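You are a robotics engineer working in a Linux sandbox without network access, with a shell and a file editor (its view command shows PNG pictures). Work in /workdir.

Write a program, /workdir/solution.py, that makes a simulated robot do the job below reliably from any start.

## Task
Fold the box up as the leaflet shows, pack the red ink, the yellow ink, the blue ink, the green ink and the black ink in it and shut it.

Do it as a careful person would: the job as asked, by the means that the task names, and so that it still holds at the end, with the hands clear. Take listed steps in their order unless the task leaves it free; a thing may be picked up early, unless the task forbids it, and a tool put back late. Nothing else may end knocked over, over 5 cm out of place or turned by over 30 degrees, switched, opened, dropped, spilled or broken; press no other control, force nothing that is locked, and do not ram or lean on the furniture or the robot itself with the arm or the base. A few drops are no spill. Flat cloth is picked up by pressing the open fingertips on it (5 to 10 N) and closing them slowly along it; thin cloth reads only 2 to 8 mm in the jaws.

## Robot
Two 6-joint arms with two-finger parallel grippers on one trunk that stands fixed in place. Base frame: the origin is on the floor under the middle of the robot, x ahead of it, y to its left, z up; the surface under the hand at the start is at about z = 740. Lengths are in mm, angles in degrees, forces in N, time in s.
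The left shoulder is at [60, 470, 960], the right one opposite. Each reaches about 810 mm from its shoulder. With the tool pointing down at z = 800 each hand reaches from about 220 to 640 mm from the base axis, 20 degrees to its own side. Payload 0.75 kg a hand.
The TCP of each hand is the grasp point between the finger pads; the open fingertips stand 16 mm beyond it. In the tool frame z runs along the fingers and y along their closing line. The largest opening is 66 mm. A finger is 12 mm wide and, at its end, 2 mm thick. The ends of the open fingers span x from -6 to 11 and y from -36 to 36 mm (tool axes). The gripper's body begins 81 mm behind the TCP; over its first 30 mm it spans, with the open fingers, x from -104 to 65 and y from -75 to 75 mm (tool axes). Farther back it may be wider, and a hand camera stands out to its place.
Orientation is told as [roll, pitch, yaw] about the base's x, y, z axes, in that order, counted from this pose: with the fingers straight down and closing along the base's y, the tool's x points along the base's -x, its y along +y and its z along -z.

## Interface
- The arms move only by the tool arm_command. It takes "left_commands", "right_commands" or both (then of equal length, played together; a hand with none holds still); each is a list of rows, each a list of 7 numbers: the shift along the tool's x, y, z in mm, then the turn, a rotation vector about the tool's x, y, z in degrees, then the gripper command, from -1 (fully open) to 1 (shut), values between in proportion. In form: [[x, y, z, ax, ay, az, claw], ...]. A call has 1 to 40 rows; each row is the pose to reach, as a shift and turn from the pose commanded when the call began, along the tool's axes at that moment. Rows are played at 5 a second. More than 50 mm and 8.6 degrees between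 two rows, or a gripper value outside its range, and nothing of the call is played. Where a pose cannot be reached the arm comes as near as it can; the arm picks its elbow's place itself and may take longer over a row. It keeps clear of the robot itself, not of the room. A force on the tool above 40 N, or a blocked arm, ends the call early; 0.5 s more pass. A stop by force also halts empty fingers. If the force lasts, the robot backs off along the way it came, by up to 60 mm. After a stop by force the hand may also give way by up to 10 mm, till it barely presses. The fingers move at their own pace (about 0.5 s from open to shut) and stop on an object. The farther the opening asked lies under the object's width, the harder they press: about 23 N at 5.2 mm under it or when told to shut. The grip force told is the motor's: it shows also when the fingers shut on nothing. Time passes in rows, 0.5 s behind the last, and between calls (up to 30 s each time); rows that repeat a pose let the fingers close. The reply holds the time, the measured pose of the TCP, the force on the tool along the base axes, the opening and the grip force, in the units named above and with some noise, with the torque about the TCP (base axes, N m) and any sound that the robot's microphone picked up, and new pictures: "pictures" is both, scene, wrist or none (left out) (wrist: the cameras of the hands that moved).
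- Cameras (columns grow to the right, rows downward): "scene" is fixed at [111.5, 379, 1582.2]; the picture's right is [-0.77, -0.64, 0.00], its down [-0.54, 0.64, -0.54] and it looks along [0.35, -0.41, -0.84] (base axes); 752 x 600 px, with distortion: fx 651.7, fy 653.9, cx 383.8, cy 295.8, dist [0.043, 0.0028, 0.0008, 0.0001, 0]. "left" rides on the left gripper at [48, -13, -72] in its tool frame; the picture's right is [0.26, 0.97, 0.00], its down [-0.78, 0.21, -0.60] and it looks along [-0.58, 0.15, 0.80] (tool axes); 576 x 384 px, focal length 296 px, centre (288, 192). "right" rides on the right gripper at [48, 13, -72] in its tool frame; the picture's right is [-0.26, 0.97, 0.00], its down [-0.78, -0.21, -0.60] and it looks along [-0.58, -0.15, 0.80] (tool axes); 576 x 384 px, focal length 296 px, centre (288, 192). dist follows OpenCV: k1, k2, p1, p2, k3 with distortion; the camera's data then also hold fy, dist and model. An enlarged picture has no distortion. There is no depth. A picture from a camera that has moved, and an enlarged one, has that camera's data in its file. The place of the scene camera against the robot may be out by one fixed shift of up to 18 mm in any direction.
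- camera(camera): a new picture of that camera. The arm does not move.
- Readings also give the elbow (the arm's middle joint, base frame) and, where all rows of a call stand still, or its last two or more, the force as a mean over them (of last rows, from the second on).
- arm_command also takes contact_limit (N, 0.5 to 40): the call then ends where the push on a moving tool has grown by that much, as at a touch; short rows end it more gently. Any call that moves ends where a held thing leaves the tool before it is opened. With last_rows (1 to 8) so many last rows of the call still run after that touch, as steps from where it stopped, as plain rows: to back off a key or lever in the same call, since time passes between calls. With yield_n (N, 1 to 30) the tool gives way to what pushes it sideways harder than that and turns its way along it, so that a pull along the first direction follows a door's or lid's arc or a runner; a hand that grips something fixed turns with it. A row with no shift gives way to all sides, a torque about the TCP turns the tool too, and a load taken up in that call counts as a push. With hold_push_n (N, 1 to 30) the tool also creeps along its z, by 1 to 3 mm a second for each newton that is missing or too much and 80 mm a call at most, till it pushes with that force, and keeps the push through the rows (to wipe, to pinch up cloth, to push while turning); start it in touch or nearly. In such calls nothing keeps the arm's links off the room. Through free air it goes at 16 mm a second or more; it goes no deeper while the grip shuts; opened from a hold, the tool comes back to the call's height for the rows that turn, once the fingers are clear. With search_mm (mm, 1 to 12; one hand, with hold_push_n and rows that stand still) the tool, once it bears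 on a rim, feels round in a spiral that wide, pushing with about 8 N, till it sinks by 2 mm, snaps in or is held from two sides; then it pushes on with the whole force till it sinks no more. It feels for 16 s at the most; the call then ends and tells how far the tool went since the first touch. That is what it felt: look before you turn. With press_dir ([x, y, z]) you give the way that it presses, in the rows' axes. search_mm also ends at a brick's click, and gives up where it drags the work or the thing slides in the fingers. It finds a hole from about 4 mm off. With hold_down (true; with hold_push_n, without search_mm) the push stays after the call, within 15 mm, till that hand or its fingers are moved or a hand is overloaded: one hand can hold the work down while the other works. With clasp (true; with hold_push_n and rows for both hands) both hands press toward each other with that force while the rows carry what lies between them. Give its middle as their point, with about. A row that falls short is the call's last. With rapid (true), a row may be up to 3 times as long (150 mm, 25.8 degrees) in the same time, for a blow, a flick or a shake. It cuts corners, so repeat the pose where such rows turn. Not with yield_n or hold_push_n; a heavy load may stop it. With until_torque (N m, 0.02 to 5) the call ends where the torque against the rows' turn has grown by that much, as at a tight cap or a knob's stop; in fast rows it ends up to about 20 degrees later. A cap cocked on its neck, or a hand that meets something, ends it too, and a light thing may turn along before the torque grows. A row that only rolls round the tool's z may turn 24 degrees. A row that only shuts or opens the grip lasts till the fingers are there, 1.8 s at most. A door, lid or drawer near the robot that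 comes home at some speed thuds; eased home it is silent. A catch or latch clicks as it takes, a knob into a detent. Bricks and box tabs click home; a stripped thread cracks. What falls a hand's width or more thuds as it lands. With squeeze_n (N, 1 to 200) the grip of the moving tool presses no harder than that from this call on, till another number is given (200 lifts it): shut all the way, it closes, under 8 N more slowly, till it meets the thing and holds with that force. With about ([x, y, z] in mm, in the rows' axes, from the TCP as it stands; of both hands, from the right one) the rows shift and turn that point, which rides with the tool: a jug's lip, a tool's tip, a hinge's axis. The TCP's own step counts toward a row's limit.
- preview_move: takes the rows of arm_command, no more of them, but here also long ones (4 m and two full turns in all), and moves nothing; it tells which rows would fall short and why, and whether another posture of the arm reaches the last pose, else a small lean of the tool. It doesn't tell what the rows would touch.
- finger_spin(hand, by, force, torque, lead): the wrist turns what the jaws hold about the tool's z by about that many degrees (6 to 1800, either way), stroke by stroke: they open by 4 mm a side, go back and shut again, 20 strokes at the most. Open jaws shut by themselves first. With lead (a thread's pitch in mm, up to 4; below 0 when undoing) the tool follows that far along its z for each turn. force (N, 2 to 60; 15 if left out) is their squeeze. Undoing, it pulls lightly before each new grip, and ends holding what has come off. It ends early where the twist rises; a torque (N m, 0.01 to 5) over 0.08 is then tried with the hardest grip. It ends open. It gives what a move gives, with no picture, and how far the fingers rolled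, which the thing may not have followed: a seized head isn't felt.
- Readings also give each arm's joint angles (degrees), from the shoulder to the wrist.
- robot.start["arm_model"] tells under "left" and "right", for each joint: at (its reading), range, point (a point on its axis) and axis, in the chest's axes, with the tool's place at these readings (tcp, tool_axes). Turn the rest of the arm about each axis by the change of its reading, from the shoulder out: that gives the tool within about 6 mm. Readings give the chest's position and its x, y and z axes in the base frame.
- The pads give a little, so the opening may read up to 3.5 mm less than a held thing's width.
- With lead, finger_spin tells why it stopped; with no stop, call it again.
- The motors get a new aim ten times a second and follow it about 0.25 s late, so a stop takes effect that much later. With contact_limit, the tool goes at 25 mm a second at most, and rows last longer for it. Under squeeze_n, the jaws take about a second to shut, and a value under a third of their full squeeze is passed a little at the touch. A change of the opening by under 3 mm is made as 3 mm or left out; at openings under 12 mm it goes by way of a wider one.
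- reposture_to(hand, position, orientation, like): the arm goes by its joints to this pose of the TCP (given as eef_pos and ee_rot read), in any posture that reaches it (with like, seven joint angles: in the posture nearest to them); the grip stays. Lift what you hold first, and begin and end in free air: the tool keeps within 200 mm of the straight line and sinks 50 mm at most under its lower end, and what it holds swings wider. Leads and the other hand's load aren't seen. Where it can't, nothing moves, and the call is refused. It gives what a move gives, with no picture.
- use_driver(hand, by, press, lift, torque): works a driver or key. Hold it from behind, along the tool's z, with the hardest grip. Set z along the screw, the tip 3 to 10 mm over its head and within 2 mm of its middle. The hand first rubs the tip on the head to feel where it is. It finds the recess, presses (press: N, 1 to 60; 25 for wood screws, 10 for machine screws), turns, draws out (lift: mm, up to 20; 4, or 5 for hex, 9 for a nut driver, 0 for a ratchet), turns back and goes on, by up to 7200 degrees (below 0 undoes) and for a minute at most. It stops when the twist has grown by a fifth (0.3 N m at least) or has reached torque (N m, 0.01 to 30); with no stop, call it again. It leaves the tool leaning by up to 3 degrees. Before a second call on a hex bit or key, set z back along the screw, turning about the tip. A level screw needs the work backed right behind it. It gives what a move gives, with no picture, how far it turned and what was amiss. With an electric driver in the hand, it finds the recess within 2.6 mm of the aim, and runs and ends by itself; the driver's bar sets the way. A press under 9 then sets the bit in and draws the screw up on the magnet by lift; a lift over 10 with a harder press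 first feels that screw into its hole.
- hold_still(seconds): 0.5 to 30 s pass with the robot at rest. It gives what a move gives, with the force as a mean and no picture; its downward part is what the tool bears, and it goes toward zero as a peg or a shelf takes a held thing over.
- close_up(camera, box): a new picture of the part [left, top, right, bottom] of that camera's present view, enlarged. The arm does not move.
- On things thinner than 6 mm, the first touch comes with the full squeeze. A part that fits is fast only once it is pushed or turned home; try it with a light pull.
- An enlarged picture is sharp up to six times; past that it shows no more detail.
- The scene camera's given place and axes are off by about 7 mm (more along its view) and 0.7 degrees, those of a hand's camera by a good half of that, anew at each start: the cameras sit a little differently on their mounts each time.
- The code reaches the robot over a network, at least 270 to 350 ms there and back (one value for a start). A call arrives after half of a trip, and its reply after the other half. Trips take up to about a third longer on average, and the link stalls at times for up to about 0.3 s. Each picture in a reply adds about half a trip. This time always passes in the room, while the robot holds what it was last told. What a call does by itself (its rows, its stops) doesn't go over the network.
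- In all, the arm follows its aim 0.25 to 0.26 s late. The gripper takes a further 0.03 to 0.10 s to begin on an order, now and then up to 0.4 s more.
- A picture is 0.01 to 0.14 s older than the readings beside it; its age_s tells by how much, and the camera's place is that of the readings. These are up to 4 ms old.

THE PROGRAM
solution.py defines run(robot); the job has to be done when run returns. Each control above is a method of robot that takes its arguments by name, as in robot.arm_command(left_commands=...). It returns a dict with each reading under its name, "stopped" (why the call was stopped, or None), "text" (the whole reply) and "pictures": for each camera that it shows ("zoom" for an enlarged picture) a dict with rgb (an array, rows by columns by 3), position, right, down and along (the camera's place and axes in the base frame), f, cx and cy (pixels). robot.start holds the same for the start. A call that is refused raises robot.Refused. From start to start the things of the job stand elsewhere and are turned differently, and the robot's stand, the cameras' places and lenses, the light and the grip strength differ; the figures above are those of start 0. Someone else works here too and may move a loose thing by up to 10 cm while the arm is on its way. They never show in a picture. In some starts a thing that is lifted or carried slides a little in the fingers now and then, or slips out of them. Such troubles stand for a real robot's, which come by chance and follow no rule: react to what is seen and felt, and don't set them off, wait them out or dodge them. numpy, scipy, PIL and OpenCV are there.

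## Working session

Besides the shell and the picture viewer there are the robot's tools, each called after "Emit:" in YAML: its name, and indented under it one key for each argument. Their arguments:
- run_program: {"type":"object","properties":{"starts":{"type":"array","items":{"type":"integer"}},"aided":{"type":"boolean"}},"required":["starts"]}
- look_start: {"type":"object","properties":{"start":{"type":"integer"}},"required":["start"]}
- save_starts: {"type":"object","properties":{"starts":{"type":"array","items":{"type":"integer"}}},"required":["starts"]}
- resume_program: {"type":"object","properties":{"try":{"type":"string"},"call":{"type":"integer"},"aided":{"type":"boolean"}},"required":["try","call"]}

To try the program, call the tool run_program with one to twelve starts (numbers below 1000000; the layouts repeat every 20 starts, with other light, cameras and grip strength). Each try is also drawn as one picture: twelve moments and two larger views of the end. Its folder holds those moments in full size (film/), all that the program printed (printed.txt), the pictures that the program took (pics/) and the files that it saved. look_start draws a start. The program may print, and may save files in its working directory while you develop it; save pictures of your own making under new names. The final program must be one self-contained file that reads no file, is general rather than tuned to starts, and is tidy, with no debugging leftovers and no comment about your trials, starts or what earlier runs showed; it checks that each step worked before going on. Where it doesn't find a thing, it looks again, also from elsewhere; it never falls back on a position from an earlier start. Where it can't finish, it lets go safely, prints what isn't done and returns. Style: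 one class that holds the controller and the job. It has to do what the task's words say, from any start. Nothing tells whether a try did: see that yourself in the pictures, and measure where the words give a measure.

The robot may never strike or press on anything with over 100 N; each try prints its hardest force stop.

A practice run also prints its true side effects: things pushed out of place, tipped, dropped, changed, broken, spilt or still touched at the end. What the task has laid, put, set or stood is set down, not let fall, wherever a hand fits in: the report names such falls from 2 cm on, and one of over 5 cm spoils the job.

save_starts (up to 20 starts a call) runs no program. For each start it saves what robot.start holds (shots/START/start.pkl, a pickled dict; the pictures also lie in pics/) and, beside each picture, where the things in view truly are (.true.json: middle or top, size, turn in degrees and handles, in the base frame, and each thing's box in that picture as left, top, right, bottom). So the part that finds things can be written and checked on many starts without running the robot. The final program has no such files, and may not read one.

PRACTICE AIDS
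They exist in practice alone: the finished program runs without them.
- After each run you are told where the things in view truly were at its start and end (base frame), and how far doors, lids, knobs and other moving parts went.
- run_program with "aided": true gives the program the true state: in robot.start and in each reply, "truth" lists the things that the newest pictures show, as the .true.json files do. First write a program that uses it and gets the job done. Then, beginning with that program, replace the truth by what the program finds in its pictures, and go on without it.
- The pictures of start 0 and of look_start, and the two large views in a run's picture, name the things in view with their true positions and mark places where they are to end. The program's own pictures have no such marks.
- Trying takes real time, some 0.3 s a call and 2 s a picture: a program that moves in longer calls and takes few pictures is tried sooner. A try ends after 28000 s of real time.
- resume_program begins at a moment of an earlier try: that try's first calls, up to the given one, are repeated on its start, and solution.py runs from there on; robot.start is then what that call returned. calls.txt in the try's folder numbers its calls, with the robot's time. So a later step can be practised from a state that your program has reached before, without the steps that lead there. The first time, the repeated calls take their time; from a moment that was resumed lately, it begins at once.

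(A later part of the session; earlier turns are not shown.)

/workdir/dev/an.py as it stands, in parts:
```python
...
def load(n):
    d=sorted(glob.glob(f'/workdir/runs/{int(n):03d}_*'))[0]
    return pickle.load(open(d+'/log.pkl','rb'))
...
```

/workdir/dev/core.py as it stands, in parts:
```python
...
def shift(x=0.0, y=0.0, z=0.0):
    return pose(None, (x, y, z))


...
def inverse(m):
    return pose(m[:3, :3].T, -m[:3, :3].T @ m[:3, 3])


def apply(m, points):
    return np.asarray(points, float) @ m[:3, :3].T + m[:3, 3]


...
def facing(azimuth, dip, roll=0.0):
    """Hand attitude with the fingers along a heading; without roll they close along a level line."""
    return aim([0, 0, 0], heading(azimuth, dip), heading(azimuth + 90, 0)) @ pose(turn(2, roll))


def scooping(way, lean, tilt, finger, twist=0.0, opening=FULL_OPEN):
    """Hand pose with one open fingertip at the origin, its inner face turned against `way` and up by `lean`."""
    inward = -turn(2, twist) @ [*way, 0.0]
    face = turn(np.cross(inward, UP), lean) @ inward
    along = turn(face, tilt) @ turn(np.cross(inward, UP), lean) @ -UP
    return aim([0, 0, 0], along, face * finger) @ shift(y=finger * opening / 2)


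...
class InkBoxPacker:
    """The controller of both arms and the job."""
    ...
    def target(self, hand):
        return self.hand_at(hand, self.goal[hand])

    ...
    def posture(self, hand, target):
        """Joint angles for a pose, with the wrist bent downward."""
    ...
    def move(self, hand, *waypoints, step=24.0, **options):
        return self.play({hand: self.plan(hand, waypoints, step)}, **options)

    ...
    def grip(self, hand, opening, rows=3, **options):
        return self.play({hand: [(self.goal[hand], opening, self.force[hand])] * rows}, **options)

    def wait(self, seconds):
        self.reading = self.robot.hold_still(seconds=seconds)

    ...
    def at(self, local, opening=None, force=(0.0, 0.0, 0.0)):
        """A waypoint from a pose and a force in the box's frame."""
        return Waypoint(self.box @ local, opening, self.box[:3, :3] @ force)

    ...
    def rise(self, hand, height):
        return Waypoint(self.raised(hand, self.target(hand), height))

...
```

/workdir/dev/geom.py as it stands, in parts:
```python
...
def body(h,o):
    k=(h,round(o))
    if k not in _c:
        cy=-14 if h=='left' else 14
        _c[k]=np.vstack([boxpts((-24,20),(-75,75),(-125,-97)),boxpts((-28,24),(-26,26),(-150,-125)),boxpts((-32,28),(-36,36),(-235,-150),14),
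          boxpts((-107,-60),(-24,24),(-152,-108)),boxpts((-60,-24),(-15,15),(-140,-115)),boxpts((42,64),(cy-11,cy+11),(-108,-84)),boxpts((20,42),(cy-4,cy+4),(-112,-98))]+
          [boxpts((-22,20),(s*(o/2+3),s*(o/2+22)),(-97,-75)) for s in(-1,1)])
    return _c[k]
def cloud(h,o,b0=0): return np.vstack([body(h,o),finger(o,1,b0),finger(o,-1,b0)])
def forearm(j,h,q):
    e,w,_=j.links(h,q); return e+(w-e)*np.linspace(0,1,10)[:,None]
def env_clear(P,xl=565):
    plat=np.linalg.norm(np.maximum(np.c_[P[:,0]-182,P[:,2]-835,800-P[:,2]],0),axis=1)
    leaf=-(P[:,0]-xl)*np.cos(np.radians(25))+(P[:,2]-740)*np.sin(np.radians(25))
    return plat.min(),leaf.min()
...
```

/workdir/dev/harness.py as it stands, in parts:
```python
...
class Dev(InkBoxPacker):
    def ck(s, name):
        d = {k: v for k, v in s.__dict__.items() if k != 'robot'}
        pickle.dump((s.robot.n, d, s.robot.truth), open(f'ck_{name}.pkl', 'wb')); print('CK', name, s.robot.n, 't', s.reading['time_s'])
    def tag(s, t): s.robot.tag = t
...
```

```bash
cd /workdir/dev; cat parts/30_calib.py x1.py con.py an.py geom.py; cat ../pr; ../pr 37; ../pr 35; ../pr 36
```

```text
    # ---------------------------------------------------------------- calibration on the flat blank

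    @staticmethod
    def prepare(view):
        """Adds the channels that edge searches use to a view."""
        smooth = gaussian_filter(view["rgb"].astype(np.float32), (0.7, 0.7, 0))
        view["red"] = smooth[..., 0]
        view["warmth"] = 300.0 * np.log((smooth[..., 0] + 10) / (smooth[..., 1] + 10))
        dark = cv2.morphologyEx((view["rgb"].max(2) < 62).astype(np.uint8), cv2.MORPH_OPEN, np.ones((9, 9)))
        view["dark"] = cv2.dilate(dark, np.ones((7, 7)))
        return view

    def in_picture(self, view, pixels, depth):
        rows, columns = view["rgb"].shape[:2]
        return (depth > 20) & np.all((pixels > 3) & (pixels < [columns - 3, rows - 3]), -1)

    def match_outline(self, view, camera, box, reach):
        """Finds the blank's edges within `reach` pixels of where they are expected."""
        points, normals = edge_points([OUTLINE] + SLOTS, 5.0)
        pixels, depth = self.project(view, apply(box, points), camera)
        along = self.project(view, apply(box, points + np.cross(UP, normals)), camera)[0] - pixels
        out = along[:, ::-1] * [-1, 1] / np.maximum(np.linalg.norm(along, axis=1, keepdims=True), 1e-6)
        steps = np.arange(-reach, reach + 0.1, 0.25)
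        probes = pixels[:, None] + out[:, None] * steps[:, None]
        image = view["red"] if reach < 6 else view["warmth"]
        drop = self.sample(image, probes - 0.7 * out[:, None]) - self.sample(image, probes + 0.7 * out[:, None])
        drop[self.sample(view["dark"], probes, 0) > 0] = 0
        best = drop.argmax(1)
        seen = self.in_picture(view, pixels, depth) & (self.sample(view["dark"], pixels, 0) == 0)
        found = seen & (drop.max(1) > 8) & (best > 0) & (best < len(steps) - 1)
        return points[found], (pixels + out * steps[best][:, None])[found], out[found], seen.sum()

    def edge_errors(self, view, camera, box, match):
        points, pixels, out, _ = match
        return ((self.project(view, apply(box, points), camera)[0] - pixels) * out).sum(1)

    def fit_camera(self, view, box, search=0.0):
        """The camera pose at which the flat blank looks as in the view, and the share of its edges that agree."""
        camera = view["pose"]
        if search:
            points, normals = edge_points([OUTLINE], 8.0, 20.0)
            inner, outer = apply(box, points - 7 * normals), apply(box, points + 7 * normals)
            warmth = gaussian_filter(view["warmth"], 3.0)

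            def contrast(trial):
                (a, depth), (b, _) = self.project(view, inner, trial), self.project(view, outer, trial)
                ok = self.in_picture(view, a, depth) & self.in_picture(view, b, depth)
                ok &= (self.sample(view["dark"], a, 0) == 0) & (self.sample(view["dark"], b, 0) == 0)
                return np.clip(self.sample(warmth, a[ok]) - self.sample(warmth, b[ok]), -80, 80).sum()

            grid = np.arange(-search, search + 0.1, 2.0)
            camera = max((camera @ small_pose([0, 0, 0, a, b, c]) for a in grid for b in grid for c in grid[::2]), key=contrast)
        for reach in (16, 12, 8, 8, 5, 3, 2):
            match = self.match_outline(view, camera, box, reach)
            fit = least_squares(lambda x: np.r_[self.edge_errors(view, camera @ small_pose(x), box, match), x / [10, 10, 10, 3, 3, 3]],
                                np.zeros(6), loss="cauchy", f_scale=max(0.5, reach / 5))
            camera = camera @ small_pose(fit.x)
        good = np.abs(fit.fun[:-6]) < 1.0
        return camera, tuple(part[good] for part in match[:3]) + (match[3],), good.sum() / max(match[3], 60)

    def fit_fingers(self, hand, views):
        """The camera's pose in the fingertips' frame, from the open fingers' silhouette."""
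        image = np.max([v["rgb"] for v in views], axis=(0, 3)).astype(np.float32)
        image = cv2.resize(image, None, fx=4, fy=4, interpolation=cv2.INTER_CUBIC)
        low, high = cv2.erode(image, np.ones((25, 25))), cv2.dilate(image, np.ones((25, 25)))
        finger = ((image < np.where(high - low > 50, (low + high) / 2, 85)) & (low < 70)).astype(np.uint8)
        distance = (cv2.distanceTransform(1 - finger, cv2.DIST_L2, 0) - cv2.distanceTransform(finger, cv2.DIST_L2, 0)) / 4
        points = []
        for side in (-1, 1):
            for back in np.linspace(1, 20, 10):
                points += [(4.78 + 0.246 * back, side * (35.68 + 0.296 * back), -back),
                           (-4.78 - 0.353 * back, side * (33 + 0.095 * back), -back)]
            points += [(x, side * 33, 0) for x in np.linspace(-3.8, 3.8, 10)]
        camera, x = inverse(self.tool[hand]) @ self.mount[hand], np.zeros(3)
        for scale in (10, 3, 0.5):
            x = least_squares(lambda v: self.sample(distance, 4 * self.project(views[0], points, shift(*v) @ camera)[0]),
                              x, loss="soft_l1", f_scale=scale).x
        return shift(*x) @ camera

    def solve_calibration(self):
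        """Joint offsets, camera mounts and the blank's poses that explain all calibration views."""
        count = 1 + max(v["lay"] for v in self.calibration_views)
        lays = self.lays[:count]

        def unpack(x):
            arms = {h: (x[12 * i:12 * i + 6], self.nominal_mount[h] @ small_pose(x[12 * i + 6:12 * i + 12])) for i, h in enumerate(HANDS)}
            return arms, [lay @ small_pose([p[0], p[1], x[24] + 740.0 - lay[2, 3], 0, 0, p[2]]) for lay, p in zip(lays, x[25:].reshape(-1, 3))]

        def errors(x):
            arms, boxes = unpack(x)
            parts = []
            for view in self.calibration_views:
                offset, mount = arms[view["hand"]]
                camera = self.links(view["hand"], view["joints"] + offset)[2] @ mount
                parts.append(0.15 * self.edge_errors(view, camera, boxes[view["lay"]], view["match"]))
            return np.concatenate(parts + [x / spread])

        spread = np.r_[np.tile([1, 1.5, 1.5, 3, 3, 4, 1, 1, 1, 0.5, 0.5, 0.5], 2), 1.0, np.tile([25, 25, 4], count)]
        fit = least_squares(errors, np.zeros(len(spread)), method="lm")
        arms, self.lays[:count] = unpack(fit.x)
        for hand, (offset, mount) in arms.items():
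            self.offset[hand], self.mount[hand] = offset, mount
            self.tool[hand] = mount @ inverse(self.camera_on_tips[hand])
        return np.sqrt(np.mean(fit.fun[:-len(spread)] ** 2)) / 0.15, fit.x
def calib(s):
    s.box = s.true_box(); s.lays = [s.box.copy()]; s.calibration_views = []
    s.nominal_mount = dict(s.mount); s.camera_on_tips = {h: inverse(s.tool[h]) @ s.mount[h] for h in HANDS}
    s.park = {h: aim([330, sg * 430, 1000], heading(0, 90), [0, 1, 0]) for h, sg in (('left', 1), ('right', -1))}
    s.play({h: s.plan_swing(h, s.park[h]) for h in HANDS})
    for h, sg in (('left', -1), ('right', 1)):
        c = apply(s.box, [0, -40 if h == 'left' else 20, 0]); views = []
        az0 = np.degrees(np.arctan2(*(c - s.shoulder[h])[1::-1]))
        for az, dip, roll, dist in ((0, 70, 0, 230), (35, 55, 60, 170), (-40, 60, -70, 170), (0, 45, 100, 150), (20, 75, -100, 130), (-25, 50, 20, 120)):
            d = heading(az0 + sg * az, dip); M = aim(c, d, heading(az0 + sg * az + 90, 0)) @ pose(turn(2, sg * roll))
            M[:3, 3] = c - dist * unit(M[:3, :3] @ [-0.35, 0, 1])
            M[2, 3] = max(M[2, 3], 820)
            for k in range(20):
                try: s.tag('cal'); s.swing(h, M); break
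                except OutOfReach: M[:3, 3] -= 15 * heading(az0, 0)
            v = s.prepare(s.hand_view(h)); views.append(v)
            t0 = time.time()
            cam, v['match'], q = s.fit_camera(v, s.lays[0], search=12 if len(views) == 1 else 6); v['lay'] = 0
            E = inverse(v['pose']) @ cam
            if q > 0.5: s.calibration_views.append(v)
            rms, x = s.solve_calibration()
            print(h, k, 'q %.2f' % q, len(v['match'][0]), E[:3, 3], rotation_vector(E), 'rms %.2f' % rms, 'dt %.1f' % (time.time() - t0))
        s.tool[h] = shift(2.3, 0, FINGERTIP); s.mount[h] = s.nominal_mount[h]
        s.camera_on_tips[h] = s.fit_fingers(h, views); s.nominal_mount[h] = s.tool[h] @ s.camera_on_tips[h]
        rms, x = s.solve_calibration(); print(rms, x); print(s.tool[h][:3, 3])
        s.swing(h, s.park[h])
    s.box = s.lays[0]; print(s.box[:3, 3], yaw_of(s.box))
    for v in s.calibration_views:
        for k in ('rgb', 'red', 'warmth', 'dark'): v.pop(k)
def experiment(s):
    calib(s); s.ck('cal')
import sys; sys.path.insert(0,'/workdir/dev')
from geom import *
import an, pickle, glob
NAMES={'box front wall':'front wall','box wall top':'wall top','box inner wall':'inner wall','box back wall':'back wall','box lid':'lid','box lid flap':'flap'}
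for a,b in (('right','near'),('left','far')):
    NAMES.update({f'box {a} side':f'{b} side',f'box {a} front ear':f'{b} front ear',f'box {a} back ear':f'{b} back ear',f'box {a} lid wing':f'{b} wing'})
def state(run,n):
    d=sorted(glob.glob(f'/workdir/runs/{int(run):03d}_*'))[0]
    _,D,T0=pickle.load(open(d+'/ck_end.pkl','rb')); j=InkBoxPacker.__new__(InkBoxPacker); j.__dict__.update(D); T=dict(T0)
    for e in an.load(run):
        if e['n']<=n:
            for t in e.get('truth') or []: T[t['name']]=t
            if 'left_eef_pos' in e: j.reading=e
    B=j.fix@pose(turn(2,T['box']['yaw']),[*T['box']['centre'][:2],740])
    return j,B,{NAMES[k]:t['now'] for k,t in T.items() if k in NAMES}
def contacts(run,n,hand):
    j,B,A=state(run,n); P=panel_poses(A); o=j.reading[hand+'_opening']; M=inverse(B)@j.where(hand)
    pts=[]
    for s in(-1,1):
        for b in np.arange(0,70,1.5):
            for x in np.linspace(-4.8-.353*b,4.8+.246*b,7): pts+=[(x,s*(o/2+.095*b),-b),(x,s*(o/2+2.7+.296*b),-b)]
    pts=np.array(pts); W=apply(M,pts)
    for name,(_,_,_,poly) in PANELS.items():
        L=apply(inverse(P[name]),W); d=np.array([-cv2.pointPolygonTest(poly.astype(np.float32),(float(a),float(b)),True) for a,b in L[:,:2]])
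        dist=np.where(d>0,np.hypot(d,np.maximum(abs(L[:,2]-1.5)-1.5,0)),abs(L[:,2]-1.5)-1.5); i=dist.argmin()
        if dist[i]<5: print(n,name,'gap %.1f'%dist[i],'finger',pts[i].round(0),'box',W[i].round(0),'panel',L[i].round(0))
if __name__=='__main__':
    for n in sys.argv[3:]: contacts(sys.argv[1],int(n),sys.argv[2])
import sys,glob,pickle
sys.path.insert(0,'/workdir/dev')
from lib0 import *
def load(n):
    d=sorted(glob.glob(f'/workdir/runs/{int(n):03d}_*'))[0]
    return pickle.load(open(d+'/log.pkl','rb'))
def proj(c,P):
    P=np.asarray(P,float); d=P-c['position']; z=d@c['along']; x=d@c['right']/z; y=d@c['down']/z
    if 'dist' in c:
        k1,k2,p1,p2,k3=c['dist']; r=x*x+y*y; f=1+k1*r+k2*r*r+k3*r**3
        x,y=x*f+2*p1*x*y+p2*(r+2*x*x),y*f+p1*(r+2*y*y)+2*p2*x*y
    return np.stack([c['cx']+c['f']*x,c['cy']+c.get('fy',c['f'])*y],-1)
def sheet(ims,cols,w=None,out='/workdir/v.png',labels=None):
    ims=[np.ascontiguousarray(i) for i in ims]
    if w: ims=[cv2.resize(i,(w,int(i.shape[0]*w/i.shape[1])),interpolation=cv2.INTER_AREA) for i in ims]
    H=max(i.shape[0] for i in ims); W=max(i.shape[1] for i in ims)
    S=np.zeros((H*((len(ims)+cols-1)//cols),W*cols,3),np.uint8)
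    for k,i in enumerate(ims):
        i=i.copy()
        if labels: cv2.putText(i,str(labels[k]),(4,16),0,0.55,(255,0,255),2)
        S[k//cols*H:k//cols*H+i.shape[0],k%cols*W:k%cols*W+i.shape[1]]=i
    Image.fromarray(S).save(out)
def pics(L,cams=('zoom','left','right','scene')):
    return [(f"{i}:{e['tag']}",c,p) for i,e in enumerate(L) for c,p in e['pictures'].items() if c in cams]
if __name__=='__main__':
    L=load(sys.argv[1]); cams=sys.argv[2].split(',')
    P=pics(L,cams)
    if len(sys.argv)>5: P=eval('P['+sys.argv[5]+']')
    sheet([p['rgb'] for _,_,p in P],int(sys.argv[3]),int(sys.argv[4]),labels=[t for t,_,_ in P])
import sys; sys.path.insert(0,'/workdir/dev')
from core import *
from scipy.spatial import cKDTree
def boxpts(x,y,z,st=9):
    g=[np.linspace(a,b,max(2,int(abs(b-a)/st)+1)) for a,b in (x,y,z)]
    P=np.stack(np.meshgrid(*g,indexing='ij'),-1); m=np.ones(P.shape[:3],bool); m[1:-1,1:-1,1:-1]=False
    return P[m]
def finger(o,s,b0=0):
    P=[]
    for b in np.r_[0,3,6,np.arange(10,76,6.5)]:
        if b<b0: continue
        for x in np.linspace(-4.8-.33*b,4.8+.36*min(b,68),2+int(b/12)):
            P+=[(x,s*(o/2+.09*b),-b),(x,s*(o/2+2.7+.33*min(b,65)),-b)]
    return np.array(P)
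_c={}
def body(h,o):
    k=(h,round(o))
    if k not in _c:
        cy=-14 if h=='left' else 14
        _c[k]=np.vstack([boxpts((-24,20),(-75,75),(-125,-97)),boxpts((-28,24),(-26,26),(-150,-125)),boxpts((-32,28),(-36,36),(-235,-150),14),
          boxpts((-107,-60),(-24,24),(-152,-108)),boxpts((-60,-24),(-15,15),(-140,-115)),boxpts((42,64),(cy-11,cy+11),(-108,-84)),boxpts((20,42),(cy-4,cy+4),(-112,-98))]+
          [boxpts((-22,20),(s*(o/2+3),s*(o/2+22)),(-97,-75)) for s in(-1,1)])
    return _c[k]
def cloud(h,o,b0=0): return np.vstack([body(h,o),finger(o,1,b0),finger(o,-1,b0)])
def forearm(j,h,q):
    e,w,_=j.links(h,q); return e+(w-e)*np.linspace(0,1,10)[:,None]
def env_clear(P,xl=565):
    plat=np.linalg.norm(np.maximum(np.c_[P[:,0]-182,P[:,2]-835,800-P[:,2]],0),axis=1)
    leaf=-(P[:,0]-xl)*np.cos(np.radians(25))+(P[:,2]-740)*np.sin(np.radians(25))
    return plat.min(),leaf.min()
class Mock:
    class Refused(Exception): pass
    def __init__(s,job,start): s.j=job; s.start=start; s.t=0; s.worst={}
    def reply(s):
        j=s.j; r=dict(stopped=None,text='',time_s=s.t,pictures={})
        for h in HANDS:
            M=j.links(h,j.goal[h])[2]; r[h+'_eef_pos']=M[:3,3]; r[h+'_ee_rot']=Rotation.from_matrix(M[:3,:3]@np.diag([-1.,1,-1])).as_euler('xyz',degrees=True)
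            q=j.goal[h]*JOINT_SIGN[h]; r[h+'_joint angles']=[q[0],q[1],0,*q[2:]]; r[h+'_force']=np.zeros(3); r[h+'_opening']=j.opening[h]; r[h+'_finger_force']=0
        return r
    def arm_command(s,**k):
        for key in ('left_commands','right_commands'):
            if key in k:
                R=[np.eye(4)]+[small_pose(np.array(r[:6])) for r in k[key]]
                for a,b in zip(R,R[1:]):
                    w=inverse(a)@b
                    if np.linalg.norm(w[:3,3])>50 or np.linalg.norm(rotation_vector(w))>8.6: print('ROW LIMIT',key,np.linalg.norm(w[:3,3]),np.linalg.norm(rotation_vector(w)))
        s.t+=.9+.2*len(k.get('left_commands',k.get('right_commands'))); return s.reply()
    def hold_still(s,seconds): s.t+=seconds+.4; return s.reply()
    def reposture_to(s,**k): s.t+=2; return s.reply()
def dry(xl):
    import pickle
    ns={'__name__':'sol'}; exec(open('/workdir/solution.py').read(),ns)
    Dev=ns['Dev']; n,d,truth=pickle.loads(ns['RESUME']); j=Dev.__new__(Dev); j.__dict__.update(d); j.__dict__.setdefault('force',{h:np.zeros(3) for h in HANDS}); j.__dict__.setdefault('angles',{})
    m=Mock(j,dict(j.reading,pictures={},text='')); spy=ns['Spy'](m,n); spy.truth=truth; j.robot=spy; spy.job=j
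    Dev.snap=lambda *a,**k: None; Dev.hand_view=lambda *a,**k: None; Dev.show=lambda *a,**k: None; Dev.ck=lambda *a,**k: None; j.dry=True
    play=Dev.play; worst={}; at={}
    def chk(s,plans,**k):
        n=max(map(len,plans.values())); prev=dict(s.goal)
        for i in range(n):
            C={};w={}
            for h in HANDS:
                q,o=plans[h][min(i,len(plans[h])-1)][:2] if h in plans else (s.goal[h],s.opening[h])
                M=s.hand_at(h,q); C[h]=apply(M,cloud(h,o)); F=forearm(s,h,q)
                if h in plans:
                    a=env_clear(C[h],xl); b=env_clear(F,xl)
                    w[h[0]+'plat']=min(a[0],b[0]-40); w[h[0]+'leaf']=min(a[1],b[1]-40); w[h[0]+'low']=apply(M,body(h,o))[:,2].min()-740
                    w[h[0]+'q5']=abs(q[4]); w[h[0]+'-dq']=-abs(q-prev[h]).max(); prev[h]=q
            w['hands']=cKDTree(C['left']).query(C['right'])[0].min()
            W=worst.setdefault(spy.tag,{})
            for k_,v in w.items():
                if v<W.get(k_,1e9): W[k_]=v; hh='left' if k_[0]=='l' else 'right' if k_[0]=='r' else list(plans)[0]; at[spy.tag,k_]=apply(inverse(s.box),s.hand_at(hh,prev[hh])[:3,3]).round().astype(int).tolist()
        return play(s,plans,**k)
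    Dev.play=chk
    ns['print']=lambda *a,**k: None
    try: ns['experiment'](j)
    except Exception:
        import traceback; print(spy.tag,traceback.format_exc()[-500:])
    for t,w in worst.items(): print(t,' '.join(f'{k}={v:.0f}'+(str(at[t,k]) if v<20 else '') for k,v in w.items() if (v<-12 if 'dq' in k else v<(20 if 'q5' in k else 45))))
    print('time',round(m.t))
if __name__=='__main__': dry(float(sys.argv[1]) if len(sys.argv)>1 else 585)
#!/bin/bash
d=$(ls -d /workdir/runs/$(printf %03d $1)_* | head -1); grep -v '^\.\.\.\.' $d/printed.txt | grep -v '^$' | cut -c1-${2:-260}
289 (-39, 14, 40) [  3 -40   8] F [  6 -11   3] fw=88 iw=62 lbe=83 lfe=89 ls=89 rbe=83 rfe=89 rs=89 wt=85 d(0 0 -0) op41/1
290 (-39, 5, 40) [  2 -36   3] F [-1  4  4] iw=56 wt=81 d(0 0 -0) op40/1
   ! 291 F3 ['stopped in row 1 (right hand): the force on the tool passed its limit at 40 N (the readings are from after the stop); the commanded pose is now the measured one']
Traceback (most recent call last):
  File "solution.py", line 741, in run
    try: experiment(job)
         ~~~~~~~~~~^^^^^
  File "solution.py", line 764, in experiment
    s.move('left', tip(*w), step=5); s.trace('left', str(w[:3]), attitude=shift(y=w[2] / 2))
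    ~~~~~~^^^^^^^^^^^^^^^^^^^^^^^^^
  File "solution.py", line 350, in move
    return self.play({hand: self.plan(hand, waypoints, step)}, **options)
           ~~~~~~~~~^^^^^^^^^^^^^^^^^^^^^^^^^^^^^^^^^^^^^^^^^^^^^^^^^^^^^
  File "solution.py", line 347, in play
    raise Stopped(self.reading["stopped"] or "a row fell short")
<run_path>.Stopped: stopped in row 1 (right hand): the force on the tool passed its limit at 40 N (the readings are from after the stop); the commanded pose is now the measured one
CK end 291 t 643.7
268 held [ -1 -63  49] F [  6 -12  11] fw=96 iw=12 lbe=83 lfe=123 ls=77 rbe=83 rfe=125 rs=77 wt=58 d(0 0 -0) op40/0
273 back [   0 -140   62] F [-5  7 -5] fw=55 iw=3 lfe=84 rfe=85 wt=31 d(0 0 -0) op34/0
CK pre 273 t 618.1
274 (60, 32, 6)[-95.5  80.9] [  0 -96  80] F [ 6 -8  1] fw=61 d(0 0 -0) op34/0
275 (72, 40, 7)[-72.9  82.5] [  0 -74  81] F [  6 -10   1] fw=76 lfe=86 wt=33 d(0 0 -0) op36/0
276 (80, 50, 8)[-55.1  77.2] [  0 -55  76] F [ 5 -9  3] fw=86 iw=6 lfe=91 rfe=91 wt=41 d(0 0 -0) op45/0
277 (82, 68, 10)[-44.4  65.3] [  0 -43  67] F [ 6 -8  5] fw=89 iw=10 lfe=101 ls=79 rfe=101 rs=79 wt=54 d(0 0 -0) op49/1
278 (83, 88, 12)[-40.   50.2] [  0 -39  51] F [ 5 -8  7] iw=14 ls=87 rs=87 wt=78 d(0 0 -0) op54/2
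279 (84, 94, 35)[-43.3  34.2] [  0 -44  33] F [ 5 -8  7] fw=88 iw=36 lfe=91 ls=91 rfe=91 rs=91 wt=93 d(0 0 -0) op48/2
280 (86, 94, 58)[-50.6  24.3] [  0 -50  25] F [ 7 -8  8] iw=51 rfe=90 wt=98 d(0 -1 -0) op34/1
281 (89, 92, 78)[-58.2  19.7] [  0 -55  22] F [ 7 -9  6] iw=61 d(0 -1 -0) op20/2
282 (90, 90, 90)[-60.2  19. ] [  0 -62  22] F [  9 -19   9] fw=90 iw=66 wt=94 d(0 -1 -0) op19/25
283 pinched [  0 -64  22] F [  8 -18  10] iw=68 rs=89 wt=91 d(0 -1 -0) op19/25
CK pinched 283 t 636.0
288 open [  0 -60  21] F [  8 -16   5] fw=88 iw=60 lfe=89 ls=89 wt=86 d(0 0 -0) op30/1
CK end 292 t 641.5
289 (87, 80, 62)[-46.2  29. ] [  2 -48  21] F [-8 18 -5] fw=88 iw=64 lbe=83 lfe=89 ls=89 rbe=83 rfe=90 rs=89 wt=86 d(0 0 -0) op37/2
290 (88, 62, 85)[-48.5  28.8] [  1 -53  23] F [  7 -11   5] iw=65 wt=90 d(0 0 -0) op30/1
291 (89, 55, 102)[-53.   26.2] [  0 -56  21] F [  9 -11   3] iw=70 wt=91 d(0 0 -0) op23/2
292 (90, 55, 116)[-59.7  23.5] [  1 -59  22] F [-8 15 -2] iw=75 wt=88 d(0 -1 -0) op18/16
293 (90, 58, 122)[-62.2  22.6] [  1 -63  22] F [  9 -15  -3] iw=79 wt=85 d(0 -1 -0) op17/25
294 pinched [  1 -66  22] F [  9 -17  -3] fw=90 iw=82 wt=82 d(0 -1 -0) op16/25
CK pinched 294 t 648.9
296 down 6 [  1 -65  22] F [  7 -16  12]  d(0 -1 -0) op16/25
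298 down 12 [  1 -65  22] F [ 3 -5 20] iw=84 d(0 -1 -0) op16/25
300 down 18 [  1 -66  22] F [-4  4 27] wt=80 d(0 -1 -0) op16/25
301 seated [  0 -66  23] F [ 10 -18  -8] iw=89 wt=77 d(0 -1 -0) op16/25
302 open [ -1 -61  26] F [-1  4 -3] fw=87 iw=67 wt=72 d(0 -1 -0) op37/0
CK end 306 t 660.9
```

```bash
cd /workdir/dev; python3 - <<'E'
import an, numpy as np
np.set_printoptions(precision=1,suppress=True,linewidth=200)
for e in an.load(37):
    print(e['n'],e['call'],e.get('time_s'),[e.get(k) for k in('left_eef_pos','left_force','right_eef_pos','right_force','right_torque','right_elbow','left_elbow')])
E
cat ../runs/037_start11/calls.txt | tail -8 | cut -c1-300; ls ../runs/037_start11 ../runs/037_start11/film
```

```text
288 start 640.2 [[340.7, -42.8, 779.0], [-8.2, 15.2, 4.4], [339.8, -127.8, 755.4], [0.7, -4.4, 20.9], [0.14, 0.03, -0.03], [236.0, -339.9, 1173.8], [199.9, 216.1, 1056.1]]
289 arm_command 641.4 [[337.2, -42.7, 766.2], [-5.8, 11.1, 3.1], [339.8, -127.7, 755.4], [0.6, -4.9, 22.1], [0.13, -0.02, -0.01], [236.0, -339.9, 1173.8], [200.1, 213.0, 1049.1]]
290 arm_command 642.6 [[338.5, -46.3, 760.3], [0.6, -3.5, 3.7], [339.8, -127.7, 755.4], [0.9, -4.8, 21.4], [0.18, 0.01, 0.02], [236.0, -339.9, 1173.8], [201.0, 212.1, 1046.1]]
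291 arm_command 643.7 [[338.3, -46.2, 760.4], [-6.8, 11.4, -0.2], [339.3, -127.1, 755.6], [-1.4, -0.1, 3.7], [-0.08, -0.12, -0.12], [236.0, -339.0, 1174.0], [199.9, 213.1, 1047.0]]
284 637.2 s hold_still
285 637.5 s camera
286 638.0 s camera
287 638.4 s close_up
288 640.2 s arm_command
289 641.4 s arm_command
290 642.6 s arm_command
291 643.7 s arm_command
../runs/037_start11:
calls.txt
ck_end.pkl
film
film.png
log.pkl
printed.txt
solution.py

../runs/037_start11/film:
00_638s.png
01_638s.png
02_638s.png
03_638s.png
04_638s.png
05_638s.png
06_644s.png
07_644s.png
08_644s.png
09_644s.png
10_644s.png
11_644s.png
```

```bash
cd /workdir/dev; cat > x7.py <<'E'
def experiment(s):
    s.tag('F3')
    def tip(y, z, opening, force=(0, 0, 0), lean=0): return s.at(shift(0, y, z) @ scooping((0, -1), lean, 0, -1, 0, opening) @ shift(y=opening), opening, force)
    s.move('right', s.target('right'), s.at(shift(0, 50, 20) @ facing(270, 48, 90)))
    s.hold2 = None
    s.move('right', s.at(shift(0, 62, 5) @ facing(270, 48, 90)), s.at(shift(0, 62, 5) @ facing(270, 48, 90), None, (0, 0, -12)), step=8)
    for w in [(-39, 14, 40, (0, 2, -3)), (-39, 7, 40, (0, 0, -1)), (-48, 6, 30, (0, -3, 0)), (-56, 6, 19, (0, -2, 0)), (-64, 6, 3)]:
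        s.move('left', tip(*w), step=5); s.trace('left', str(w[:3]), attitude=shift(y=w[2] / 2))
    s.wait(2); s.trace('left', 'pinched'); s.ck('pinched')
    s.wait(5); s.trace('left', 'pinched')
    s.grip('left', 36, 4); s.trace('left', 'open'); s.move('left', s.rise('left', 100)); s.find_box(); s.trace('left', 'up'); s.ck('front')
E
python3 build.py x7.py 35 288 && python3 geom.py
```

```text
resume 035_start11 call 288
F3 rlow=27 hands=14[2, 19, 5]
time 21
```

Emit:
resume_program:
  try: "035_start11"
  call: 288
  aided: true

```text
start 11: the program ran to its end; ended at 665 s after 15 calls; force stops 0; side effects: inkbox is still touched; picture: runs/038_start11/film.png
truly, at the start (base frame, mm): box middle [357.0, -140.0, 741.0], turned -172.0 degrees; red ink middle [418.0, 112.0, 750.0], turned 122.0 degrees; box inside top [357.0, -141.0, 743.0], turned -172.0 degrees; yellow ink middle [327.0, 200.0, 750.0], turned 66.0 degrees; blue ink middle [513.0, 68.0, 750.0], turned 91.0 degrees; green ink middle [403.0, 196.0, 750.0], turned -58.0 degrees; box front wall middle [343.0, -45.0, 741.0], turned to -0.0 degrees (shut 90.0, open 0.0); box wall top middle [339.0, -18.0, 741.0], turned to -0.0 degrees (shut 90.0, open 0.0); box inner wall middle [335.0, 9.0, 741.0], turned to 0.0 degrees (shut 90.0, open 0.0); box right front ear middle [229.0, -59.0, 741.0], turned to -0.0 degrees (shut 90.0, open 0.0); box right side middle [242.0, -156.0, 741.0], turned to 0.0 degrees (shut 90.0, open 0.0); box left front ear middle [457.0, -27.0, 741.0], turned to -0.0 degrees (shut 90.0, open 0.0); box left side middle [471.0, -123.0, 741.0], turned to 0.0 degrees (shut 90.0, open 0.0); box back wall middle [370.0, -234.0, 741.0], turned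 to -0.0 degrees (shut 90.0, open 0.0); box right back ear middle [256.0, -250.0, 741.0], turned to 0.0 degrees (shut 90.0, open 0.0); box left back ear middle [484.0, -218.0, 741.0], turned to 0.0 degrees (shut 90.0, open 0.0)
truly, at the end (base frame, mm): box middle [341.0, -100.0, 741.0], turned 179.0 degrees; red ink middle [418.0, 112.0, 750.0], turned 122.0 degrees; box inside top [341.0, -102.0, 743.0], turned 179.0 degrees; yellow ink middle [327.0, 200.0, 750.0], turned 66.0 degrees; blue ink middle [513.0, 68.0, 750.0], turned 91.0 degrees; green ink middle [403.0, 196.0, 750.0], turned -58.0 degrees; black ink middle [572.0, 154.0, 750.0], turned 37.0 degrees; box back wall middle [339.0, -196.0, 741.0], turned to 0.2 degrees (shut 90.0, open 0.0); box left back ear middle [405.0, -173.0, 766.0], turned to 83.2 degrees (shut 90.0, open 0.0); box wall top middle [341.0, -32.0, 791.0], turned to 69.6 degrees (shut 90.0, open 0.0); box right back ear middle [274.0, -171.0, 766.0], turned to 82.8 degrees (shut 90.0, open 0.0); box inner wall middle [341.0, -36.0, 768.0], turned to 108.5 degrees (shut 90.0, open 0.0); box front wall middle [342.0, -29.0, 766.0], turned to 89.8 degrees (shut 90.0, open 0.0); box right front ear middle [279.0, -31.0, 766.0], turned to 89.6 degrees (shut 90.0, open 0.0); box left front ear middle [404.0, -33.0, 766.0], turned to 89.6 degrees (shut 90.0, open 0.0); box left side middle [433.0, -102.0, 766.0], turned to 88.3 degrees (shut 90.0, open 0.0)
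truly, parts that move: box front wall turns from 90 (shut) to 0 (open) degrees: -0 at the start, -0 to 89.9 on the way, 89.8 at the end; box wall top turns from 90 (shut) to 0 (open) degrees: -0 at the start, -0 to 85.9 on the way, 69.6 at the end; box inner wall turns from 90 (shut) to 0 (open) degrees: 0 at the start, 0 to 108.7 on the way, 108.5 at the end; box right front ear turns from 90 (shut) to 0 (open) degrees: -0 at the start, -0 to 89.6 on the way, 89.6 at the end; box right side turns from 90 (shut) to 0 (open) degrees: 0 at the start, 0 to 88.9 on the way, 88.3 at the end; box left front ear turns from 90 (shut) to 0 (open) degrees: -0 at the start, -0 to 89.6 on the way, 89.6 at the end; box left side turns from 90 (shut) to 0 (open) degrees: 0 at the start, 0 to 88.9 on the way, 88.3 at the end; box back wall turns from 90 (shut) to 0 (open) degrees: -0 at the start, -0 to 1 on the way, 0.2 at the end
291 (-39, 14, 40) [  2 -39  12] F [  7 -12   4] fw=88 iw=60 lbe=83 lfe=89 ls=89 rbe=83 rfe=89 rs=89 wt=85 d(0 0 -0) op41/1
292 (-39, 7, 40) [  1 -38   6] F [  6 -10   3]  d(0 0 -0) op41/1
293 (-48, 6, 30) [  1 -46   3] F [-10  23  -7] iw=71 wt=83 d(0 0 -0) op31/3
294 (-56, 6, 19) [  1 -54   4] F [-10  23   0] iw=82 d(-1 0 -0) op21/8
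295 (-64, 6, 3) [  1 -64   5] F [-6 10 -1] iw=97 wt=74 d(-1 0 -0) op16/24
296 pinched [  2 -69   4] F [-6  7  1] fw=90 iw=108 wt=72 d(-2 1 -1) op8/19
CK pinched 296 t 652.8
297 pinched [  2 -69   5] F [-4  5 -5]  d(-2 1 -1) op9/19
298 open [  2 -66   6] F [-8 10 -5] wt=70 d(-2 1 -1) op37/0
303 up [  4 -66 100] F [-3  5 -4]  d(0 0 -0) op37/0
CK front 303 t 663.5
CK end 303 t 663.5
```

```bash
cd /workdir/dev; python3 - <<'E'
import an, numpy as np
for e in an.load(38):
    print(e['n'],e['call'],e.get('time_s'),e['extra'],[k for k in e if 'sound' in k or 'heard' in k])
print(an.load(38)[5].keys())
E
python3 an.py 38 zoom,left,right 2 700
```

```text
288 start 640.2 [] []
289 arm_command 642.2 [] []
290 arm_command 644.0 [] []
291 arm_command 645.2 [] []
292 arm_command 646.4 [] []
293 arm_command 647.4 [] []
294 arm_command 649.0 [] []
295 arm_command 650.0 [] []
296 hold_still 652.8 [] []
297 hold_still 658.6 [] []
298 arm_command 660.5 [] []
299 arm_command 662.2 [] []
300 hold_still 663.5 [] []
301 camera None ['taken'] []
302 camera None ['taken'] []
303 close_up None [] []
dict_keys(['stopped', 'time_s', 'left_eef_pos', 'left_ee_rot', 'left_force', 'left_torque', 'left_opening', 'left_finger_force', 'left_joint angles', 'left_elbow', 'right_eef_pos', 'right_ee_rot', 'right_force', 'right_torque', 'right_opening', 'right_finger_force', 'right_joint angles', 'right_elbow', "left joints allow a turn about the tool's z of", 'chest position', 'chest axes', 'truth', 'pictures', 'tag', 'call', 'n', 'extra', 'force', 'angles', 'opening', 'command', 'goal', 'lead', 'box'])
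```

View /workdir/v.png

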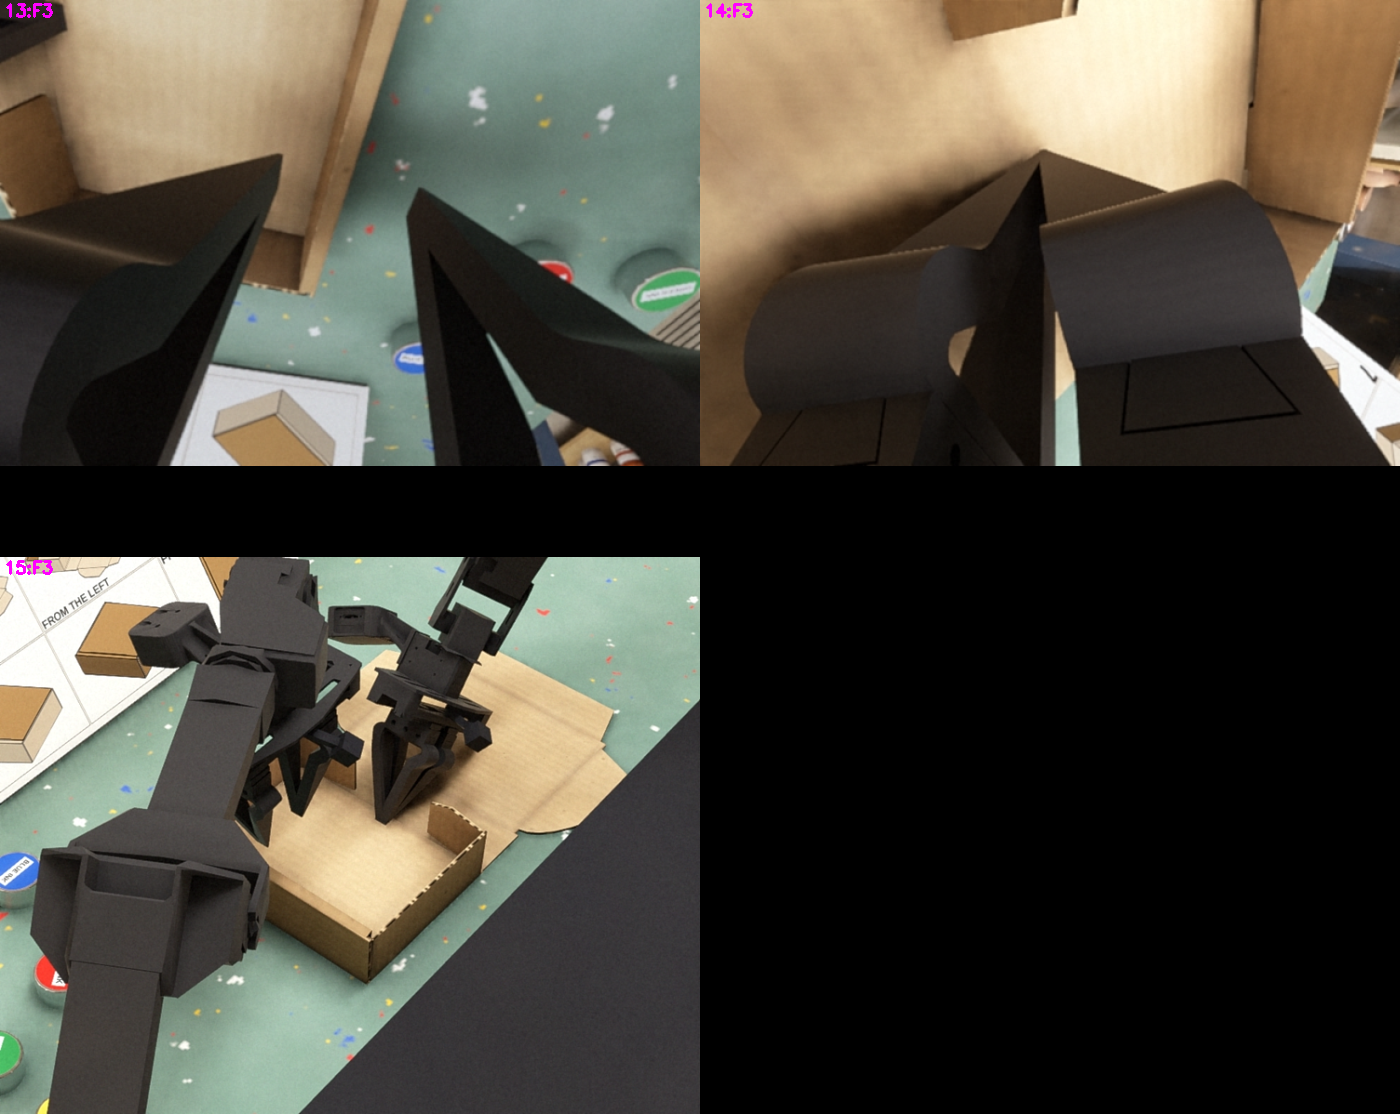

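```bash
cd /workdir/dev; cat > x7.py <<'E'
def experiment(s):
    s.tag('seat')
    A = scooping((0, -1), 0, 0, -1, 0, 0)
    s.move('left', s.at(shift(0, -65.5, 70) @ A, 0), s.at(shift(0, -65.5, 62) @ A, 0), step=8)
    s.move('left', s.at(shift(0, -65.5, 53) @ A, 0), step=4); s.trace('left', 'touch')
    for f in (6, 12, 18, 24):
        s.move('left', s.at(shift(0, -65.5, 52) @ A, 0, (0, 0, -f)), step=4); s.wait(1); s.trace('left', f'press {f}')
    s.wait(8); s.trace('left', f'held')
    s.move('left', s.target('left'), s.rise('left', 100)); s.find_box(); s.trace('left', 'up'); s.wait(10); s.trace('left', 'later'); s.ck('front')
E
python3 build.py x7.py 38 front && python3 geom.py
```

```text
resume 038_start11 call 303
seat 
time 34
```

Emit:
resume_program:
  try: "038_start11"
  call: 303
  aided: true

```text
start 11: the program ran to its end; ended at 704 s after 17 calls; force stops 0; side effects: inkbox is still touched; picture: runs/039_start11/film.png
truly, at the start (base frame, mm): box middle [357.0, -140.0, 741.0], turned -172.0 degrees; red ink middle [418.0, 112.0, 750.0], turned 122.0 degrees; box inside top [357.0, -141.0, 743.0], turned -172.0 degrees; yellow ink middle [327.0, 200.0, 750.0], turned 66.0 degrees; blue ink middle [513.0, 68.0, 750.0], turned 91.0 degrees; green ink middle [403.0, 196.0, 750.0], turned -58.0 degrees; box front wall middle [343.0, -45.0, 741.0], turned to -0.0 degrees (shut 90.0, open 0.0); box wall top middle [339.0, -18.0, 741.0], turned to -0.0 degrees (shut 90.0, open 0.0); box inner wall middle [335.0, 9.0, 741.0], turned to 0.0 degrees (shut 90.0, open 0.0); box right front ear middle [229.0, -59.0, 741.0], turned to -0.0 degrees (shut 90.0, open 0.0); box right side middle [242.0, -156.0, 741.0],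 turned to 0.0 degrees (shut 90.0, open 0.0); box left front ear middle [457.0, -27.0, 741.0], turned to -0.0 degrees (shut 90.0, open 0.0); box left side middle [471.0, -123.0, 741.0], turned to 0.0 degrees (shut 90.0, open 0.0); box back wall middle [370.0, -234.0, 741.0], turned to -0.0 degrees (shut 90.0, open 0.0); box right back ear middle [256.0, -250.0, 741.0], turned to 0.0 degrees (shut 90.0, open 0.0); box left back ear middle [484.0, -218.0, 741.0], turned to 0.0 degrees (shut 90.0, open 0.0)
truly, at the end (base frame, mm): box middle [340.0, -100.0, 741.0], turned 179.0 degrees; red ink middle [418.0, 112.0, 750.0], turned 122.0 degrees; box inside top [340.0, -102.0, 743.0], turned 179.0 degrees; yellow ink middle [327.0, 200.0, 750.0], turned 66.0 degrees; blue ink middle [513.0, 68.0, 750.0], turned 91.0 degrees; green ink middle [403.0, 196.0, 750.0], turned -58.0 degrees; black ink middle [572.0, 154.0, 750.0], turned 37.0 degrees; box back wall middle [339.0, -196.0, 742.0], turned to 0.2 degrees (shut 90.0, open 0.0); box left back ear middle [406.0, -173.0, 768.0], turned to 83.2 degrees (shut 90.0, open 0.0); box inner wall middle [341.0, -27.0, 792.0], turned to 61.6 degrees (shut 90.0, open 0.0); box right back ear middle [273.0, -171.0, 768.0], turned to 82.8 degrees (shut 90.0, open 0.0); box wall top middle [342.0, -3.0, 785.0], turned to 51.6 degrees (shut 90.0, open 0.0); box front wall middle [341.0, -15.0, 762.0], turned to 56.3 degrees (shut 90.0, open 0.0); box left front ear middle [406.0, -30.0, 768.0], turned to 84.5 degrees (shut 90.0, open 0.0); box lid middle [338.0, -287.0, 742.0], turned to -0.2 degrees (shut 90.0, open 0.0); box left side middle [434.0, -102.0, 766.0], turned to 85.2 degrees (shut 90.0, open 0.0)
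truly, parts that move: box front wall turns from 90 (shut) to 0 (open) degrees: -0 at the start, -0 to 89.9 on the way, 56.3 at the end; box wall top turns from 90 (shut) to 0 (open) degrees: -0 at the start, -0 to 92.5 on the way, 51.6 at the end; box inner wall turns from 90 (shut) to 0 (open) degrees: 0 at the start, 0 to 108.7 on the way, 61.6 at the end; box right front ear turns from 90 (shut) to 0 (open) degrees: -0 at the start, -0 to 89.7 on the way, 84.6 at the end; box right side turns from 90 (shut) to 0 (open) degrees: 0 at the start, 0 to 88.9 on the way, 88.3 at the end; box left front ear turns from 90 (shut) to 0 (open) degrees: -0 at the start, -0 to 84.6 on the way, 84.5 at the end; box left side turns from 90 (shut) to 0 (open) degrees: 0 at the start, 0 to 89.4 on the way, 85.2 at the end; box back wall turns from 90 (shut) to 0 (open) degrees: -0 at the start, -0 to 1 on the way, 0.2 at the end
305 touch [  0 -65  53] F [1 0 3] fw=90 iw=108 lbe=83 lfe=90 ls=88 rbe=83 rfe=90 rs=88 wt=70 d(0 0 -0) 
307 press 6 [ -1 -65  50] F [-6 10 13] fw=88 iw=71 wt=85 d(0 0 -0) 
309 press 12 [ -1 -65  49] F [ 5 -8 12] wt=91 d(0 0 -0) 
311 press 18 [ -2 -65  49] F [-7 14 24]  d(1 0 -0) 
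313 press 24 [ -2 -65  49] F [-2  5 26]  d(1 0 -0) 
314 held [ -1 -65  49] F [-1  4 27] iw=68 wt=92 d(1 0 -0) 
319 up [ -2 -66 101] F [-1  2 -4] fw=56 iw=62 lfe=85 ls=85 rfe=85 wt=52 d(0 0 -0) 
320 later [ -3 -65 106] F [-4  5 -2]  d(0 0 -0) 
CK front 320 t 703.9
CK end 320 t 703.9
```

```bash
cd /workdir/dev; cat > o3.py <<'E'
from geom import *
import pickle
n,D,T=pickle.load(open('/workdir/runs/038_start11/ck_pinched.pkl','rb')); j=InkBoxPacker.__new__(InkBoxPacker); j.__dict__.update(D)
np.set_printoptions(precision=1,suppress=True)
print(j.box[:3,3], (inverse(j.box)@j.target('left')).round(2), (inverse(j.box)@j.target('right')).round(2))
for xl in (0,-25):
  L=j.box@shift(xl,-68,6)@scooping((0,-1),0,0,-1,0,9)@shift(y=4.5)
  ql=j.posture('left',L); CL=np.vstack([apply(L,cloud('left',36))]); FL=forearm(j,'left',ql)
  for xr in (55,70):
    res=[]
    for az in (180,200,220,240,260):
        for dip in (35,45,55):
            for roll in (-90,0,90):
                M=j.box@shift(xr,-67,51)@facing(az,dip,roll)
                try: q=j.posture('right',M)
                except OutOfReach: continue
                C=apply(M,cloud('right',0)); F=forearm(j,'right',q)
                d=cKDTree(CL).query(C)[0].min(); df=min(cKDTree(FL).query(C)[0].min()-40,cKDTree(CL).query(F)[0].min()-40)
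                res.append((min(d,df,env_clear(C)[0]),az,dip,roll,round(d),round(df),round(env_clear(C)[0]),round(apply(M,body('right',0))[:,2].min()-740),q.round().tolist()))
    res.sort(reverse=True); print(xl,xr); [print('  ',r[1:]) for r in res[:7]]
E
python3 o3.py
```

```text
[340.8 -97.5 740. ] [[  1.    0.   -0.    0. ]
 [  0.   -1.   -0.  -65.5]
 [ -0.   -0.   -1.    6. ]
 [  0.    0.    0.    1. ]] [[ 1.   0.  -0.  -0. ]
 [-0.  -0.7 -0.7 62. ]
 [-0.   0.7 -0.7  5. ]
 [ 0.   0.   0.   1. ]]
0 55
   (260, 35, 90, 4, 38, 30, 45, [53.0, 31.0, 124.0, 138.0, 35.0, -66.0])
   (240, 45, -90, 3, 32, 13, 67, [64.0, 27.0, 123.0, -170.0, 15.0, 87.0])
   (260, 45, 90, 3, 22, 35, 67, [55.0, 28.0, 120.0, 118.0, 21.0, -44.0])
   (260, 45, -90, 3, 24, 15, 67, [56.0, 28.0, 121.0, 119.0, 21.0, 135.0])
   (260, 55, -90, 2, 8, 31, 87, [58.0, 27.0, 114.0, 65.0, 15.0, -170.0])
   (260, 55, 90, 2, 5, 42, 87, [57.0, 27.0, 114.0, 63.0, 15.0, 12.0])
   (240, 55, -90, 2, 14, 21, 87, [64.0, 26.0, 116.0, -34.0, 4.0, -49.0])
0 70
   (260, 45, -90, 3, 34, 15, 67, [58.0, 27.0, 123.0, 125.0, 21.0, 131.0])
   (260, 45, 90, 3, 31, 24, 67, [57.0, 27.0, 122.0, 124.0, 20.0, -48.0])
   (260, 35, 90, 3, 46, 16, 45, [55.0, 30.0, 126.0, 142.0, 35.0, -68.0])
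   (260, 45, 0, 3, 11, 10, 65, [58.0, 27.0, 122.0, 124.0, 20.0, -138.0])
   (260, 55, 90, 3, 17, 32, 87, [59.0, 26.0, 116.0, 66.0, 14.0, 10.0])
   (240, 55, -90, 2, 26, 7, 87, [66.0, 25.0, 118.0, -54.0, 5.0, -27.0])
   (240, 55, 90, 2, 24, 10, 87, [65.0, 25.0, 118.0, -51.0, 5.0, 148.0])
-25 55
   (240, 45, -90, 8, 50, 13, 67, [64.0, 27.0, 123.0, -170.0, 15.0, 87.0])
   (220, 55, 0, 12, 10, 5, 83, [70.0, 28.0, 113.0, -64.0, 19.0, 92.0])
   (260, 35, 90, 5, 53, 30, 45, [53.0, 31.0, 124.0, 138.0, 35.0, -66.0])
   (260, 35, 0, 5, 32, 13, 47, [54.0, 31.0, 125.0, 138.0, 35.0, -156.0])
   (240, 55, 0, 4, 6, 24, 83, [64.0, 26.0, 116.0, -31.0, 5.0, 37.0])
   (240, 55, 90, 4, 32, 24, 87, [63.0, 26.0, 116.0, -30.0, 4.0, 126.0])
   (260, 45, -90, 4, 42, 15, 67, [56.0, 28.0, 121.0, 119.0, 21.0, 135.0])
-25 70
   (260, 35, 90, 15, 63, 16, 45, [55.0, 30.0, 126.0, 142.0, 35.0, -68.0])
   (240, 55, 0, 19, 17, 13, 83, [66.0, 25.0, 117.0, -50.0, 5.0, 58.0])
   (260, 45, -90, 12, 54, 15, 67, [58.0, 27.0, 123.0, 125.0, 21.0, 131.0])
   (260, 55, 0, 11, 17, 24, 83, [59.0, 26.0, 116.0, 66.0, 14.0, -79.0])
   (260, 45, 0, 12, 30, 10, 65, [58.0, 27.0, 122.0, 124.0, 20.0, -138.0])
   (240, 55, 90, 18, 45, 10, 87, [65.0, 25.0, 118.0, -51.0, 5.0, 148.0])
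   (260, 45, 90, 9, 51, 24, 67, [57.0, 27.0, 122.0, 124.0, 20.0, -48.0])
```

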